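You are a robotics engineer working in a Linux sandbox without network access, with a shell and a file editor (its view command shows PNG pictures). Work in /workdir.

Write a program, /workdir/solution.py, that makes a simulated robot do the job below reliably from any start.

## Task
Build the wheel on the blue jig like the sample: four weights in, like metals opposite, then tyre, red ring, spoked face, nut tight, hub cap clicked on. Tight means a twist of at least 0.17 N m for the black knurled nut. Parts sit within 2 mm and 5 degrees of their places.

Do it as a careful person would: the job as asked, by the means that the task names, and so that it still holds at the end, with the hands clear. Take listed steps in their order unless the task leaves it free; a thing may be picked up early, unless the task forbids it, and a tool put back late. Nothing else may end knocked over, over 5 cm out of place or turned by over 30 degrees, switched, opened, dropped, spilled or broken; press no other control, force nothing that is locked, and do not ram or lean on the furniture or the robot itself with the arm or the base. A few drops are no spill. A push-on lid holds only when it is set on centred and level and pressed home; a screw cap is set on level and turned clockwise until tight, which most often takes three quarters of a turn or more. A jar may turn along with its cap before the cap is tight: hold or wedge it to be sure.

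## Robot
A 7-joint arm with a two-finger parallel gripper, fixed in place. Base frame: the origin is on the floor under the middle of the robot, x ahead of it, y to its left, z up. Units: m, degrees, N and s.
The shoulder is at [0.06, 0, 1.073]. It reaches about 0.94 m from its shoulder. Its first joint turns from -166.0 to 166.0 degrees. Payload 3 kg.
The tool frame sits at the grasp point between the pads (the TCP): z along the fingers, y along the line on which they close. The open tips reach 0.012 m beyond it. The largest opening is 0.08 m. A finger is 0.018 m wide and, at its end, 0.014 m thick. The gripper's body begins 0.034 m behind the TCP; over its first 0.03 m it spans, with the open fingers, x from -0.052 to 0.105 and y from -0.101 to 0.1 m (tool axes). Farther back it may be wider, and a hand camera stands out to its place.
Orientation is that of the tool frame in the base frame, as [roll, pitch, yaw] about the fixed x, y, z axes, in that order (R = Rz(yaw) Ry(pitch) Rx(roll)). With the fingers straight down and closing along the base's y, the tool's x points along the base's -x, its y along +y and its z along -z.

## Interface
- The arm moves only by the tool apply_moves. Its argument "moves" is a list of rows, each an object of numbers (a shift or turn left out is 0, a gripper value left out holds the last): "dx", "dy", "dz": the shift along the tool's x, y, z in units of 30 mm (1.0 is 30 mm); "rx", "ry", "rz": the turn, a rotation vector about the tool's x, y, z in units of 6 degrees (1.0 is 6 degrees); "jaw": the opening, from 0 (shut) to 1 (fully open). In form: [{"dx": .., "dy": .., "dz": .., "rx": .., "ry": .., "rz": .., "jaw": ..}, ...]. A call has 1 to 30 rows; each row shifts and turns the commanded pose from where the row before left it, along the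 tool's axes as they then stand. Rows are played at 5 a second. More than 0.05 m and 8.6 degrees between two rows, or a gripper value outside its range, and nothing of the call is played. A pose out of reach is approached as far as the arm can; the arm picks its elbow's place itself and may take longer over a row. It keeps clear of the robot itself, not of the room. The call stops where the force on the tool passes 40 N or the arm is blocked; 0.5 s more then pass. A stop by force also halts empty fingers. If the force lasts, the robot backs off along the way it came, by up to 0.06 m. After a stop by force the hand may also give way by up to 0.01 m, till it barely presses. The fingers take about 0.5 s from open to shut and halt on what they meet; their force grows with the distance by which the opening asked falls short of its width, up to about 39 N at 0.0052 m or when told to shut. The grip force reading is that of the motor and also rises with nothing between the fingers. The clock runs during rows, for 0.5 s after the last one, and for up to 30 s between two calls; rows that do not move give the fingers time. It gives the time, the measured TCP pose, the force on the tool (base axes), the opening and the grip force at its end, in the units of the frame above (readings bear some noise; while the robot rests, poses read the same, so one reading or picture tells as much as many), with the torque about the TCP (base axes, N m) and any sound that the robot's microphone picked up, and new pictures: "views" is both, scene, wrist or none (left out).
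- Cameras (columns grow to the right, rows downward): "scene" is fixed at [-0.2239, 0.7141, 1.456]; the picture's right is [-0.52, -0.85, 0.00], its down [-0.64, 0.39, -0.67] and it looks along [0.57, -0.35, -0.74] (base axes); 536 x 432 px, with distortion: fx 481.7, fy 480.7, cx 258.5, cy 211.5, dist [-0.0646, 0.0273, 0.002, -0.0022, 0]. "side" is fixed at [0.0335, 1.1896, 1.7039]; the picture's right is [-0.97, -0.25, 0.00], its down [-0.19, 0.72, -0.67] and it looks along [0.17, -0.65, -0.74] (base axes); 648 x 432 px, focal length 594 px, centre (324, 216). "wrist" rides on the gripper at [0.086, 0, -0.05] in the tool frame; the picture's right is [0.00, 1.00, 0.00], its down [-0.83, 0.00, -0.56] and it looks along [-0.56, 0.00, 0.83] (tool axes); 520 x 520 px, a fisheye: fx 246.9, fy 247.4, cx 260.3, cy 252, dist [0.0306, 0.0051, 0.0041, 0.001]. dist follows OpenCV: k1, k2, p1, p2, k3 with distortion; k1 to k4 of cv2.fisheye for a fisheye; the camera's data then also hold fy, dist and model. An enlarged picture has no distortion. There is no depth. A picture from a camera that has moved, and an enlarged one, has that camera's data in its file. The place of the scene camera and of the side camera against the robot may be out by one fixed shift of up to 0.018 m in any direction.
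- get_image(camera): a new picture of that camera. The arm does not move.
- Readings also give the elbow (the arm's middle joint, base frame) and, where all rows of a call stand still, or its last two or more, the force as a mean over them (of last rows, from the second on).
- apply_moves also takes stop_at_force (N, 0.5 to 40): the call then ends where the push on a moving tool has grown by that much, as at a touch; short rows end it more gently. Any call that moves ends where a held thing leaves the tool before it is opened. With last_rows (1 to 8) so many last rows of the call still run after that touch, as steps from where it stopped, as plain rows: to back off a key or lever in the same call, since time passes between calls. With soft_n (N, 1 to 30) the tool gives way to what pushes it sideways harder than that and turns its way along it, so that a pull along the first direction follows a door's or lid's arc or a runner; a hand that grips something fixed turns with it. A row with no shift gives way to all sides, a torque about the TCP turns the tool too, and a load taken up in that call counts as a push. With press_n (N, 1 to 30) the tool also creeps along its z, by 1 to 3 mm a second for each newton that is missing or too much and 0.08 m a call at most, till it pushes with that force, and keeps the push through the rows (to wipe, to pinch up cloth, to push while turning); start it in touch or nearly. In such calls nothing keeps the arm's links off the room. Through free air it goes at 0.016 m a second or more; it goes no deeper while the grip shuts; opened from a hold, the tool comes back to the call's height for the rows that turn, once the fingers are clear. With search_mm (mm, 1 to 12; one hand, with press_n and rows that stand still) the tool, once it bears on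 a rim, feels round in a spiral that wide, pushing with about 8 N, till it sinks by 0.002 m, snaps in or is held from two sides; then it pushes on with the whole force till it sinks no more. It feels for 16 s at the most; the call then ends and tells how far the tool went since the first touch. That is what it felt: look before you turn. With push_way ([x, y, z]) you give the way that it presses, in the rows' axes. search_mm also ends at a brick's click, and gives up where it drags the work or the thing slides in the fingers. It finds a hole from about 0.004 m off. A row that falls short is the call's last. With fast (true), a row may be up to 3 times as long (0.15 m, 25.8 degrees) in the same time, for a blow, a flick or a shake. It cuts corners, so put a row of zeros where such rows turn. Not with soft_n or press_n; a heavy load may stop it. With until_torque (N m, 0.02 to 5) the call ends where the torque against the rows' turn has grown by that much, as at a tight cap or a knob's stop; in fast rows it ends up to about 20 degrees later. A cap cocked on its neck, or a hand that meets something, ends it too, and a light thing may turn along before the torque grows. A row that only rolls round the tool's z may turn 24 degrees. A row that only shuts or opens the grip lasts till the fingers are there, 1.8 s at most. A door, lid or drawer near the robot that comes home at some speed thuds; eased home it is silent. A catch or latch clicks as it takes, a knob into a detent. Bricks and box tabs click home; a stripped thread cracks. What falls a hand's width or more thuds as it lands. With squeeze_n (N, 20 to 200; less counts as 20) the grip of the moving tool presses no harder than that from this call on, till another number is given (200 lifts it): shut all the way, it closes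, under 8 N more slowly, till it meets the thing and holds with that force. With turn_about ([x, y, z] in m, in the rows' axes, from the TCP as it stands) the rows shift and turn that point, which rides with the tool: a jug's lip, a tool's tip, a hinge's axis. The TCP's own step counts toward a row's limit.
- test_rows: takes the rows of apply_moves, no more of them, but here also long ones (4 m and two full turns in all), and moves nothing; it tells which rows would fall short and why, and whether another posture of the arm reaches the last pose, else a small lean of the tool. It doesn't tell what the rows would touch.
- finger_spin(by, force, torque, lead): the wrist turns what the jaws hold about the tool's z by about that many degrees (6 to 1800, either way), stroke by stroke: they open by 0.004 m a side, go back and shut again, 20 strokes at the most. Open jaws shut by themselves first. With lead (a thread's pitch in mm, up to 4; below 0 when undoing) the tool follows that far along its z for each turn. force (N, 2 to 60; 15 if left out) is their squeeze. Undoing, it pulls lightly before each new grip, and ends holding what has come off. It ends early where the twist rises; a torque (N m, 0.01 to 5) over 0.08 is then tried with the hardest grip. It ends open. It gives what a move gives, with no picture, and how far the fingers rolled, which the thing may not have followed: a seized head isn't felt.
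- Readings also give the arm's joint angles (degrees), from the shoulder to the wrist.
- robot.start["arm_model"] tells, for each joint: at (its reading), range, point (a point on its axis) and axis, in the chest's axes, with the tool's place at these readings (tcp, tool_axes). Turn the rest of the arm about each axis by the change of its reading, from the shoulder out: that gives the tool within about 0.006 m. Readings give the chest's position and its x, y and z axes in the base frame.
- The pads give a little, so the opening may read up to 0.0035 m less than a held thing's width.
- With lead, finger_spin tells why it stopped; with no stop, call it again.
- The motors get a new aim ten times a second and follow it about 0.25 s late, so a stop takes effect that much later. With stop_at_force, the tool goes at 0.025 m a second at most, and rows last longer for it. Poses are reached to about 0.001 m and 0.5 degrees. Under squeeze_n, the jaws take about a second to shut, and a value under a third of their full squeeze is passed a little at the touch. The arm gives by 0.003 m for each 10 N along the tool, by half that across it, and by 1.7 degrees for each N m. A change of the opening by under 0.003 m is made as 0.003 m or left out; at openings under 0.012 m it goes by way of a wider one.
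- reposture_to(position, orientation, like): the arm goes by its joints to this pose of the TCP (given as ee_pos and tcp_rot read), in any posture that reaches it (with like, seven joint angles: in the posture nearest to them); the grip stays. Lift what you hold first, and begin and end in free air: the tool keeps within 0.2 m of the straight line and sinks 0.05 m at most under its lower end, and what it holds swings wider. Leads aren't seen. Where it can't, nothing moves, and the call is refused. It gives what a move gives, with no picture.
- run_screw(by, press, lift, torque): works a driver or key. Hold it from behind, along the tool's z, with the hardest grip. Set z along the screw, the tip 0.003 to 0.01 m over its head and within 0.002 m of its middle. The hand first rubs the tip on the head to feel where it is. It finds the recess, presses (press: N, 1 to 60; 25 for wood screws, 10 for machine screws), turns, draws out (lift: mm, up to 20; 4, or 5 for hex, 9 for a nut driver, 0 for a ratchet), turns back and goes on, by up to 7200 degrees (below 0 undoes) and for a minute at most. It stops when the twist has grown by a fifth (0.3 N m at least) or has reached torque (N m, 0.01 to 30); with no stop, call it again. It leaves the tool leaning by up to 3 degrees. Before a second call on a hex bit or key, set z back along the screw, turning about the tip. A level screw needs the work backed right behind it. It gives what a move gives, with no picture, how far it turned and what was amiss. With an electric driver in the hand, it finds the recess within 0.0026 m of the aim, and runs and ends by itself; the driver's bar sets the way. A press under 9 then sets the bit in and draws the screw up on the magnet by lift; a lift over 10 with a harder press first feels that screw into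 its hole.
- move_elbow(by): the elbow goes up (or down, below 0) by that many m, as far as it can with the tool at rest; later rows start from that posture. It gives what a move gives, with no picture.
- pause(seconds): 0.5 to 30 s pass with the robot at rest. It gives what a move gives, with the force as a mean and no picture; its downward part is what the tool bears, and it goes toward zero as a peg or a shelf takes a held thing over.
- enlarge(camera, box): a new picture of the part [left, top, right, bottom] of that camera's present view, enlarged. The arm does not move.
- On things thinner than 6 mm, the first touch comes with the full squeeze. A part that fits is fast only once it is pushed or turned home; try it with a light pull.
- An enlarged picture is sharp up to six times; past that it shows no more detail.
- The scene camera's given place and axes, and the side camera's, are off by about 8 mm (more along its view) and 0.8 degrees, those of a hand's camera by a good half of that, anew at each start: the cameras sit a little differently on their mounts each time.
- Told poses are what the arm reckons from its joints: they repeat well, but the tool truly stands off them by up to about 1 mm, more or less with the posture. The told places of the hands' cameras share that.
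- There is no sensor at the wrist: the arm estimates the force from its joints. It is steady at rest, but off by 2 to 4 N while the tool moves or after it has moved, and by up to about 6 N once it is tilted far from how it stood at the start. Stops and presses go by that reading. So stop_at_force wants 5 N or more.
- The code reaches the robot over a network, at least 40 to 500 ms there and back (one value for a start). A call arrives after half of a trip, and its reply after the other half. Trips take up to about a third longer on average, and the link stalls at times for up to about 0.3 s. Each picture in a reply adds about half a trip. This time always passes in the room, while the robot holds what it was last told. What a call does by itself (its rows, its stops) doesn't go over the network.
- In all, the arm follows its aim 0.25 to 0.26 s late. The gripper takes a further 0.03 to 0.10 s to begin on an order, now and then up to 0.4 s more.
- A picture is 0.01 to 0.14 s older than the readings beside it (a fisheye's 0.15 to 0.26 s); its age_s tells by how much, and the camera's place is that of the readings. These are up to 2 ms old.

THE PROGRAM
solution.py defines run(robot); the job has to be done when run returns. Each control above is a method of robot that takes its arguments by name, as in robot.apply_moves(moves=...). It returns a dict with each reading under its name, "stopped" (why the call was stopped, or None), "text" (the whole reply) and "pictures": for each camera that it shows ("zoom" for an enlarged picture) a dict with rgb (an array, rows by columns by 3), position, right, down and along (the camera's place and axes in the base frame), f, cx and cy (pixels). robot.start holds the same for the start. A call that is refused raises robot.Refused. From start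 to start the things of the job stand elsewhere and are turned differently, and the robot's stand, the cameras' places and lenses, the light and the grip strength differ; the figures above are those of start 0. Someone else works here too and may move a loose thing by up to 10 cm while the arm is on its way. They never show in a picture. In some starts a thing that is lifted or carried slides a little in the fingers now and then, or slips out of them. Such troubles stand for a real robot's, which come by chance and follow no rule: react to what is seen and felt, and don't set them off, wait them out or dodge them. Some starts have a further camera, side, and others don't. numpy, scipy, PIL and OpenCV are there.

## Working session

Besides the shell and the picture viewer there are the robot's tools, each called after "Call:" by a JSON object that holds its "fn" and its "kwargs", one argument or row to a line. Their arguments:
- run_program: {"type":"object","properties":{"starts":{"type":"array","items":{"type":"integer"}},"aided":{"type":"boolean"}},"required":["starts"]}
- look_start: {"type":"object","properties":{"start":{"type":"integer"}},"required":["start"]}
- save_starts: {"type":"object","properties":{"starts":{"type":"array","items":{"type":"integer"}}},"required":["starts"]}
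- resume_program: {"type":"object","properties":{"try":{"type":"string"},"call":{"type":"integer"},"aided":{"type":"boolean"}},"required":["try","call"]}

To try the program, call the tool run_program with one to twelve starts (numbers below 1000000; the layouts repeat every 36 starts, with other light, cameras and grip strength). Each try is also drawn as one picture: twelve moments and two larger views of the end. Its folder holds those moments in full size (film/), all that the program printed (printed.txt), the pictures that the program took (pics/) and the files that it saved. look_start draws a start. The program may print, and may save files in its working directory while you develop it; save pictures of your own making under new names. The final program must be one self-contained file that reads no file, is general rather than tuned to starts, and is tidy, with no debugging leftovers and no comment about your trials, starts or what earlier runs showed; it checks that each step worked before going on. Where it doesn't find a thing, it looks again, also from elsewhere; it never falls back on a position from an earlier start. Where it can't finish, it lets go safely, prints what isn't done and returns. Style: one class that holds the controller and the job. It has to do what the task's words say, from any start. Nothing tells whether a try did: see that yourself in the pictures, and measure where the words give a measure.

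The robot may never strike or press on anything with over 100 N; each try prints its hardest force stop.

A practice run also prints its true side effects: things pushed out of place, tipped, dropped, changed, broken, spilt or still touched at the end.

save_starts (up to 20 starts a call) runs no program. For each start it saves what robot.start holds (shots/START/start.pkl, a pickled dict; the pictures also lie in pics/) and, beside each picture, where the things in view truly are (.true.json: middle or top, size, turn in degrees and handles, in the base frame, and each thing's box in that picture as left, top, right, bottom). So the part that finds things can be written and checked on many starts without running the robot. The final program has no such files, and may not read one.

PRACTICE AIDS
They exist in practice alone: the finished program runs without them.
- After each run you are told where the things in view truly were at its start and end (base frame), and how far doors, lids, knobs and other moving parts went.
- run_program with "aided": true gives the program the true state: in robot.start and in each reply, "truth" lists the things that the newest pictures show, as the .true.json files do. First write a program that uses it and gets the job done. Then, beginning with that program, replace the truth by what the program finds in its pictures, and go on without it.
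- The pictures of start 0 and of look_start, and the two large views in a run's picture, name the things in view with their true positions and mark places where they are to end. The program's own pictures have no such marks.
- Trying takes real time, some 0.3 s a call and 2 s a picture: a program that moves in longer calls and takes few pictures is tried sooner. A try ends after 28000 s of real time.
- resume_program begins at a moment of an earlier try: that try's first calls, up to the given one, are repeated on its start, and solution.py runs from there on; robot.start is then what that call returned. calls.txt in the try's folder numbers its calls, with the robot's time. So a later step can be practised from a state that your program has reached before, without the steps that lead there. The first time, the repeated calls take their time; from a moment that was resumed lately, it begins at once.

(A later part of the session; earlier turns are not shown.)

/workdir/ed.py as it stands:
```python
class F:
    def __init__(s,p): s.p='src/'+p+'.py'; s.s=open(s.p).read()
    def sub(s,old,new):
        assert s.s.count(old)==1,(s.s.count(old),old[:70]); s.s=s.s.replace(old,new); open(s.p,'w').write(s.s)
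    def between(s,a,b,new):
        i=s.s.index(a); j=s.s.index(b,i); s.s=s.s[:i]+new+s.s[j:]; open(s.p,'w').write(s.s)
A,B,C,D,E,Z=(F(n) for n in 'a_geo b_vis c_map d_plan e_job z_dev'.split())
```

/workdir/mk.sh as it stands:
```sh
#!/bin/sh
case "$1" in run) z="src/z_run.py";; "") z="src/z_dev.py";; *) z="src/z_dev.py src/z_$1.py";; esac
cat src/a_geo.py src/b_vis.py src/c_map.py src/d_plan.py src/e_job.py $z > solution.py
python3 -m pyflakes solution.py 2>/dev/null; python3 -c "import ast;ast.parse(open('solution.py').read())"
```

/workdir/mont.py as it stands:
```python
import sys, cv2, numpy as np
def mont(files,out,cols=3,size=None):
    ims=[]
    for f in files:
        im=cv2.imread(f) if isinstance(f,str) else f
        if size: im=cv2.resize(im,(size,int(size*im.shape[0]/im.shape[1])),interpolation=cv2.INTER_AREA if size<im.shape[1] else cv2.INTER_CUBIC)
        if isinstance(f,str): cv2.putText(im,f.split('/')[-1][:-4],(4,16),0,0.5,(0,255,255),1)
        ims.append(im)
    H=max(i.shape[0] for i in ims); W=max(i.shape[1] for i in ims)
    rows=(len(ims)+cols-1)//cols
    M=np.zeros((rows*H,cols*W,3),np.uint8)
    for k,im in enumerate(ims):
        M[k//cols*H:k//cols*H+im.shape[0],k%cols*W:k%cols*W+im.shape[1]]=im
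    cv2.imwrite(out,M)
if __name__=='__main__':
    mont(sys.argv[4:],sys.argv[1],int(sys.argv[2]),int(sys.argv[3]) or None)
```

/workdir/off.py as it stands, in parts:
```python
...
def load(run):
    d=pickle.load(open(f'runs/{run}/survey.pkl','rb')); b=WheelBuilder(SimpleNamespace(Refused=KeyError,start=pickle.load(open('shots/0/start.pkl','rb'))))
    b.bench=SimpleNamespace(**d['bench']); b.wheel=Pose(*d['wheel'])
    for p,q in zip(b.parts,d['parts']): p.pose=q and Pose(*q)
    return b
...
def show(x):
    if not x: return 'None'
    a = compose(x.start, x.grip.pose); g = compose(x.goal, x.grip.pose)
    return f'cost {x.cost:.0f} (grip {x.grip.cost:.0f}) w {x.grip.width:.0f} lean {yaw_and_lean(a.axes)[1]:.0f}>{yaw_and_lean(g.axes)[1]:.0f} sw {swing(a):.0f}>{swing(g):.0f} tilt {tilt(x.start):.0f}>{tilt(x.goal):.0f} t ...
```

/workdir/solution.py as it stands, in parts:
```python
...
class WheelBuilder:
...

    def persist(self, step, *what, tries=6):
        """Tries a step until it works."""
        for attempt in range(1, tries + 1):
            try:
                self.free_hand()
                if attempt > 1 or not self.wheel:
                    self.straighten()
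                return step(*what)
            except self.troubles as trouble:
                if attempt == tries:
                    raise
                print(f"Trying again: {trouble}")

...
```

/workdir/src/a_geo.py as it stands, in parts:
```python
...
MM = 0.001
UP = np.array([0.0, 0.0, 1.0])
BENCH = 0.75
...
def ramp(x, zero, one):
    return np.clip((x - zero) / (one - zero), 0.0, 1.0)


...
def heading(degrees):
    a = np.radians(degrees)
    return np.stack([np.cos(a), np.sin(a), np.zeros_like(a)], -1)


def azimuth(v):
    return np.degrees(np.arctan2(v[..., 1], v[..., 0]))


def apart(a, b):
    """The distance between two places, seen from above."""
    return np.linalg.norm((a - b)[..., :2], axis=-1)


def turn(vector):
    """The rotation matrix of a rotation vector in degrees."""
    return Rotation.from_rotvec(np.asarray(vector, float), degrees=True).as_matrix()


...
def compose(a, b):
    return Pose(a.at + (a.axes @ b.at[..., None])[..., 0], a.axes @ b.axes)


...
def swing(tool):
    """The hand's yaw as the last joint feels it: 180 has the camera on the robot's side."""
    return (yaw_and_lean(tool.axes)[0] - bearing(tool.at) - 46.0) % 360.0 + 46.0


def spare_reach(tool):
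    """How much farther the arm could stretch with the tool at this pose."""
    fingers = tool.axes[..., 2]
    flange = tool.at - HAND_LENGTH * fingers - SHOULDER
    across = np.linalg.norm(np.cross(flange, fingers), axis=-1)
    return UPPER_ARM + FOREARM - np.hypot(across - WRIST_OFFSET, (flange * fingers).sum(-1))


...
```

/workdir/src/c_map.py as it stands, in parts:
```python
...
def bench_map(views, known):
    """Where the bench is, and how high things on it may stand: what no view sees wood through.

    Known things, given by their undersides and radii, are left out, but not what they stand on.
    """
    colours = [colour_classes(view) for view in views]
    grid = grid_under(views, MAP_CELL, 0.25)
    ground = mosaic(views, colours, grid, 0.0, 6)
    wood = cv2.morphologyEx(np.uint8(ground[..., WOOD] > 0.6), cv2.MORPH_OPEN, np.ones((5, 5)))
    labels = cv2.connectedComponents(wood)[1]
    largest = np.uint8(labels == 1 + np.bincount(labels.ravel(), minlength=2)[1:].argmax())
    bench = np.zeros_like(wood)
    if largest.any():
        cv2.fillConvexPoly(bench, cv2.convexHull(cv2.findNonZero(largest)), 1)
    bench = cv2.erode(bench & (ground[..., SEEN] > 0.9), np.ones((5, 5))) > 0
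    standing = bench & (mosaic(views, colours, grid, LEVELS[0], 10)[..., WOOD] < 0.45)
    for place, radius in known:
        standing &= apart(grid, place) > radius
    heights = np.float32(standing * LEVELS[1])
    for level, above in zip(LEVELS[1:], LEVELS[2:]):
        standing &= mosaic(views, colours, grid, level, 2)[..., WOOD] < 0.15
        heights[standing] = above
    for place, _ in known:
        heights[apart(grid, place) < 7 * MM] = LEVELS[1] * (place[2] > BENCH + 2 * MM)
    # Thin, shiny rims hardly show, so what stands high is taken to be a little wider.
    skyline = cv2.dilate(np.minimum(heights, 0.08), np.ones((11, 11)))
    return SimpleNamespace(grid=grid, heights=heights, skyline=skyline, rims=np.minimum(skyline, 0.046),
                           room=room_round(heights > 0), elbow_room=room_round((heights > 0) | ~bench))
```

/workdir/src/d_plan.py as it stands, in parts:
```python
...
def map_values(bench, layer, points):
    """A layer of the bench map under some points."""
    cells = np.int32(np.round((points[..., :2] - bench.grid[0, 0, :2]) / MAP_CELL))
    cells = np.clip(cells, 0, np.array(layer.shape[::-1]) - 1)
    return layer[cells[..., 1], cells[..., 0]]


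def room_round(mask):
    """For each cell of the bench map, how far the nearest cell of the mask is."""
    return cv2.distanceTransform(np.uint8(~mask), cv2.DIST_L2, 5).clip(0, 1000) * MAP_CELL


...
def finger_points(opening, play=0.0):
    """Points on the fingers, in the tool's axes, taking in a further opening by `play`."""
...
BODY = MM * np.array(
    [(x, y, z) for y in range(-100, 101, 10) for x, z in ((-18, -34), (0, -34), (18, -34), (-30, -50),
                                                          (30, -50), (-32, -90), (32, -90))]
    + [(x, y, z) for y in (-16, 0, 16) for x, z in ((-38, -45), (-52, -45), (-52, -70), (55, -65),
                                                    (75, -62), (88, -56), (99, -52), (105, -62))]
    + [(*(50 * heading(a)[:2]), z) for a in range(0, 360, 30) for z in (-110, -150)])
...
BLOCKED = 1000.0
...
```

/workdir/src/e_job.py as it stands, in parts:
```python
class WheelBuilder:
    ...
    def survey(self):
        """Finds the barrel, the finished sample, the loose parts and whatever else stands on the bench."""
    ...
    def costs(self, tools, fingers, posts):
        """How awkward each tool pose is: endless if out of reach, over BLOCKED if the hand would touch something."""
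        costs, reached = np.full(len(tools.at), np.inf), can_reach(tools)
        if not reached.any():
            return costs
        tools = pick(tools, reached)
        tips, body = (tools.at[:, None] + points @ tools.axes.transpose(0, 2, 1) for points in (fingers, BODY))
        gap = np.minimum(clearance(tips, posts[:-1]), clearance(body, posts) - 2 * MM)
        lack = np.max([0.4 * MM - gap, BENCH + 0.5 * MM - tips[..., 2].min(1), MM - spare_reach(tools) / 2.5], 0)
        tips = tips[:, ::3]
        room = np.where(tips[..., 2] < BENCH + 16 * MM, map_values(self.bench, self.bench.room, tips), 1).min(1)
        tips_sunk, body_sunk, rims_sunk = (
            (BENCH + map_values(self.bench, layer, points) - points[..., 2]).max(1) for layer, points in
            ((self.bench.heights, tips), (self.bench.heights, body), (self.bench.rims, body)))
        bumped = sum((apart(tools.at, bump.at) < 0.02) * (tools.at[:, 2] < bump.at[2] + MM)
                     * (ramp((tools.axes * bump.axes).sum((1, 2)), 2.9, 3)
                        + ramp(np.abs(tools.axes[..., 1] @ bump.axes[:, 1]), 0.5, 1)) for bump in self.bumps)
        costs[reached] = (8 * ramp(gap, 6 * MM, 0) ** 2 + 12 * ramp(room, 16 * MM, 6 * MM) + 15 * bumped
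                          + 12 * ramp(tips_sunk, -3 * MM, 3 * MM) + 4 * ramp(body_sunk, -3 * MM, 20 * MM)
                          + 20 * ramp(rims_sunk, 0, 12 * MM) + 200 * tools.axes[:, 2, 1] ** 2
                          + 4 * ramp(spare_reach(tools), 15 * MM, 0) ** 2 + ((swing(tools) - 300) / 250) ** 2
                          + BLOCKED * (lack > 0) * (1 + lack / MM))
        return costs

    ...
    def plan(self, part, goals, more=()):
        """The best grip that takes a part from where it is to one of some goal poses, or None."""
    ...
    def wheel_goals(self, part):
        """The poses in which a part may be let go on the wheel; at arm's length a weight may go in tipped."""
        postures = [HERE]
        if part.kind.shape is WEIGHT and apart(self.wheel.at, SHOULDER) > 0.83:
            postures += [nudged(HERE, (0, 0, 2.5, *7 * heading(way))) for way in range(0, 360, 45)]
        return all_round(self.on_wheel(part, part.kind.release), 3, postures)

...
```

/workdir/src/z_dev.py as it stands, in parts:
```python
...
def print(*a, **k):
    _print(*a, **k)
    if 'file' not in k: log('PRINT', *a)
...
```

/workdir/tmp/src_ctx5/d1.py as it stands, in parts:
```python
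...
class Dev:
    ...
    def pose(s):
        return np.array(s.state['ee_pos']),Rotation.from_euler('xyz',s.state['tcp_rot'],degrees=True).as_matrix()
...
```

View /workdir/m.png

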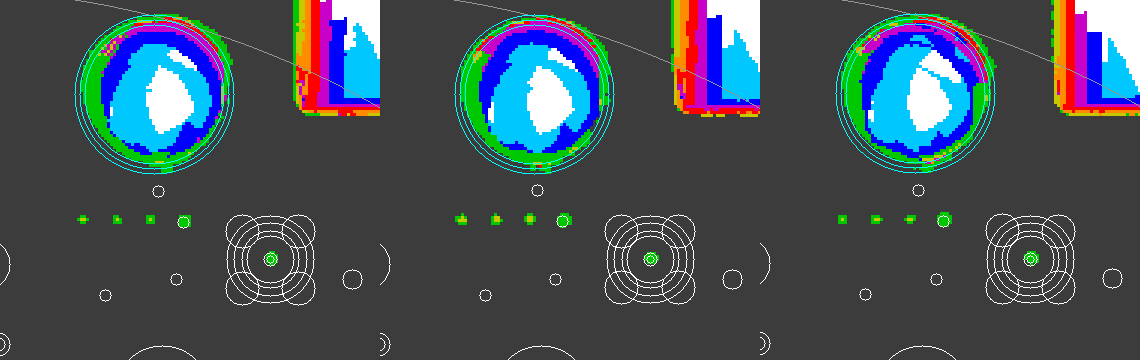

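```bash
cd /workdir && python3 - <<'E'
import json,glob
f=sorted(glob.glob('/workdir/shots/18/pics/*.true.json'))[0]
d=json.load(open(f)); 
for k,v in d.items():
    if isinstance(v,list):
        for t in v:
            if isinstance(t,dict) and ('dish' in t.get('name','') or 'block' in t.get('name','')): print(t)
E
cp -r src src_v1
python3 - <<'E'
from ed import *
C.sub('''                           room=room_round(heights > 0), elbow_room=room_round((heights > 0) | ~bench))''',
'''                           room=room_round(heights > 0), rim_room=room_round(heights > 0.04),
                           elbow_room=room_round((heights > 0) | ~bench))''')
E.sub('''        room = np.where(tips[..., 2] < BENCH + 16 * MM, map_values(self.bench, self.bench.room, tips), 1).min(1)
''','''        room, rim_room = (np.where(tips[..., 2] < BENCH + top, map_values(self.bench, layer, tips), 1).min(1)
                          for layer, top in ((self.bench.room, 16 * MM), (self.bench.rim_room, 46 * MM)))
''')
E.sub('''                          + 20 * ramp(rims_sunk, 0, 12 * MM) + 200 * tools.axes[:, 2, 1] ** 2
                          + 4 * ramp(spare_reach(tools), 15 * MM, 0) ** 2 + ((swing(tools) - 300) / 250) ** 2
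                          + BLOCKED * (lack > 0) * (1 + lack / MM))''','''                          + 20 * ramp(rims_sunk, 0, 12 * MM) + 16 * ramp(rim_room, 26 * MM, 6 * MM)
                          + 200 * tools.axes[:, 2, 1] ** 2 + 4 * ramp(spare_reach(tools), 15 * MM, 0) ** 2
                          + ((swing(tools) - 300) / 250) ** 2 + BLOCKED * (lack > 0) * (1 + lack / MM))''')
E
cat > t63.py <<'E'
exec(open('off.py').read())
from multiprocessing import Pool
def one(r):
    try: b=load(r)
    except Exception as e: return ''
    out=[]; spin=azimuth(b.wheel.axes[:,0]); spin=0 if abs(spin)<20 else -45
    dish=b.wheel.at+turn(spin*UP)@np.array([-115,165,0])*MM
    rim=np.r_[dish[:2],BENCH+0.042]+heading(np.arange(0,360,1))*RAD*MM
    for part in b.parts:
        if not part.pose: continue
        if apart(part.pose.at,dish)<0.19:
            res=[]
            for new in (0,1):
                b.bench.rim_room=room_round(b.bench.heights>0.04) if new else np.ones_like(b.bench.room)
                p=b.plan(part,b.wheel_goals(part))
                if not p: res.append(('None',99)); continue
                t=compose(p.start,p.grip.pose); pts=np.r_[finger_points(p.grip.width*MM,9*MM),BODY]; pts=t.at+pts@t.axes.T
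                gap=np.maximum(apart(pts,dish)-RAD*MM,pts[:,2]-BENCH-0.042).min()/MM
                res.append((show(p).split(' tilt')[0],gap))
            if res[0][0].split('(')[-1]!=res[1][0].split('(')[-1] or res[1][1]<3: out.append(f'{r} L{int(r.split("start")[1])%36} {part.key} d{apart(part.pose.at,dish)/MM:.0f}: {res[0][0]} gap {res[0][1]:.0f} => {res[1][0]} gap {res[1][1]:.0f}')
        part.pose=compose(b.wheel,part.seat); part.done=True; b.stack.append((part.kind.shape,part.seat))
    return '\n'.join(out)
RAD=float(sys.argv[1])
runs=[f.split('/')[1] for f in sorted(glob.glob('runs/06[5-9]_*/survey.pkl')+glob.glob('runs/07*/survey.pkl'))]
print(len(runs))
with Pool(4) as p:
    for s in p.imap(one,runs):
        if s: print(s)
E
nproc; OMP_NUM_THREADS=1 timeout 550 python3 t63.py 78
```

```text
2
60
067_start198 L18 steel d96: cost 4 (grip 3) w 12 lean 17>17 sw 344>209 gap -8 => cost 7 (grip 1) w 12 lean 0>0 sw 194>209 gap 14
067_start206 L26 brass d98: cost 25 (grip 10) w 12 lean 36>29 sw 330>328 gap -4 => cost 33 (grip 7) w 12 lean 32>27 sw 360>316 gap 6
073_start233 L17 brass d101: cost 4 (grip 3) w 12 lean 17>17 sw 324>296 gap -5 => cost 5 (grip 3) w 12 lean -15>-15 sw 192>116 gap 7
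073_start234 L18 steel d97: cost 5 (grip 2) w 12 lean 17>17 sw 340>209 gap -5 => cost 6 (grip 1) w 12 lean 0>0 sw 208>209 gap 13
073_start242 L26 brass d99: cost 25 (grip 8) w 12 lean 32>27 sw 362>331 gap 4 => cost 26 (grip 7) w 12 lean 28>23 sw 362>331 gap 5
075_start2034 L18 steel d96: cost 4 (grip 2) w 12 lean 17>17 sw 341>209 gap -8 => cost 6 (grip 1) w 12 lean 0>0 sw 203>209 gap 14
075_start3006 L18 steel d96: cost 5 (grip 1) w 12 lean 0>0 sw 330>209 gap -10 => cost 11 (grip 1) w 12 lean 0>0 sw 198>209 gap 14
075_start3028 L4 cap d128: cost 9 (grip 1) w 20 lean 0>0 sw 241>301 gap 19 => cost 10 (grip 1) w 20 lean 0>0 sw 349>301 gap 8
075_start3050 L26 brass d99: cost 16 (grip 12) w 12 lean 36>36 sw 329>307 gap -0 => cost 16 (grip 13) w 12 lean 40>40 sw 353>304 gap 9
```

```bash
cd /workdir && python3 - <<'E'
from ed import *
E.sub("def persist(self, step, *what, tries=6):","def persist(self, step, *what, tries=8):")
E
sh mk.sh run && cp solution.py final_v2.py && diff final_v1.py final_v2.py; awk 'length>120' solution.py | wc -l
```

```text
676c676,677
<                            room=room_round(heights > 0), elbow_room=room_round((heights > 0) | ~bench))
---
>                            room=room_round(heights > 0), rim_room=room_round(heights > 0.04),
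>                            elbow_room=room_round((heights > 0) | ~bench))
1188c1189,1190
<         room = np.where(tips[..., 2] < BENCH + 16 * MM, map_values(self.bench, self.bench.room, tips), 1).min(1)
---
>         room, rim_room = (np.where(tips[..., 2] < BENCH + top, map_values(self.bench, layer, tips), 1).min(1)
>                           for layer, top in ((self.bench.room, 16 * MM), (self.bench.rim_room, 46 * MM)))
1197,1199c1199,1201
<                           + 20 * ramp(rims_sunk, 0, 12 * MM) + 200 * tools.axes[:, 2, 1] ** 2
<                           + 4 * ramp(spare_reach(tools), 15 * MM, 0) ** 2 + ((swing(tools) - 300) / 250) ** 2
<                           + BLOCKED * (lack > 0) * (1 + lack / MM))
---
>                           + 20 * ramp(rims_sunk, 0, 12 * MM) + 16 * ramp(rim_room, 26 * MM, 6 * MM)
>                           + 200 * tools.axes[:, 2, 1] ** 2 + 4 * ramp(spare_reach(tools), 15 * MM, 0) ** 2
>                           + ((swing(tools) - 300) / 250) ** 2 + BLOCKED * (lack > 0) * (1 + lack / MM))
1597c1599
<     def persist(self, step, *what, tries=6):
---
>     def persist(self, step, *what, tries=8):
0
```

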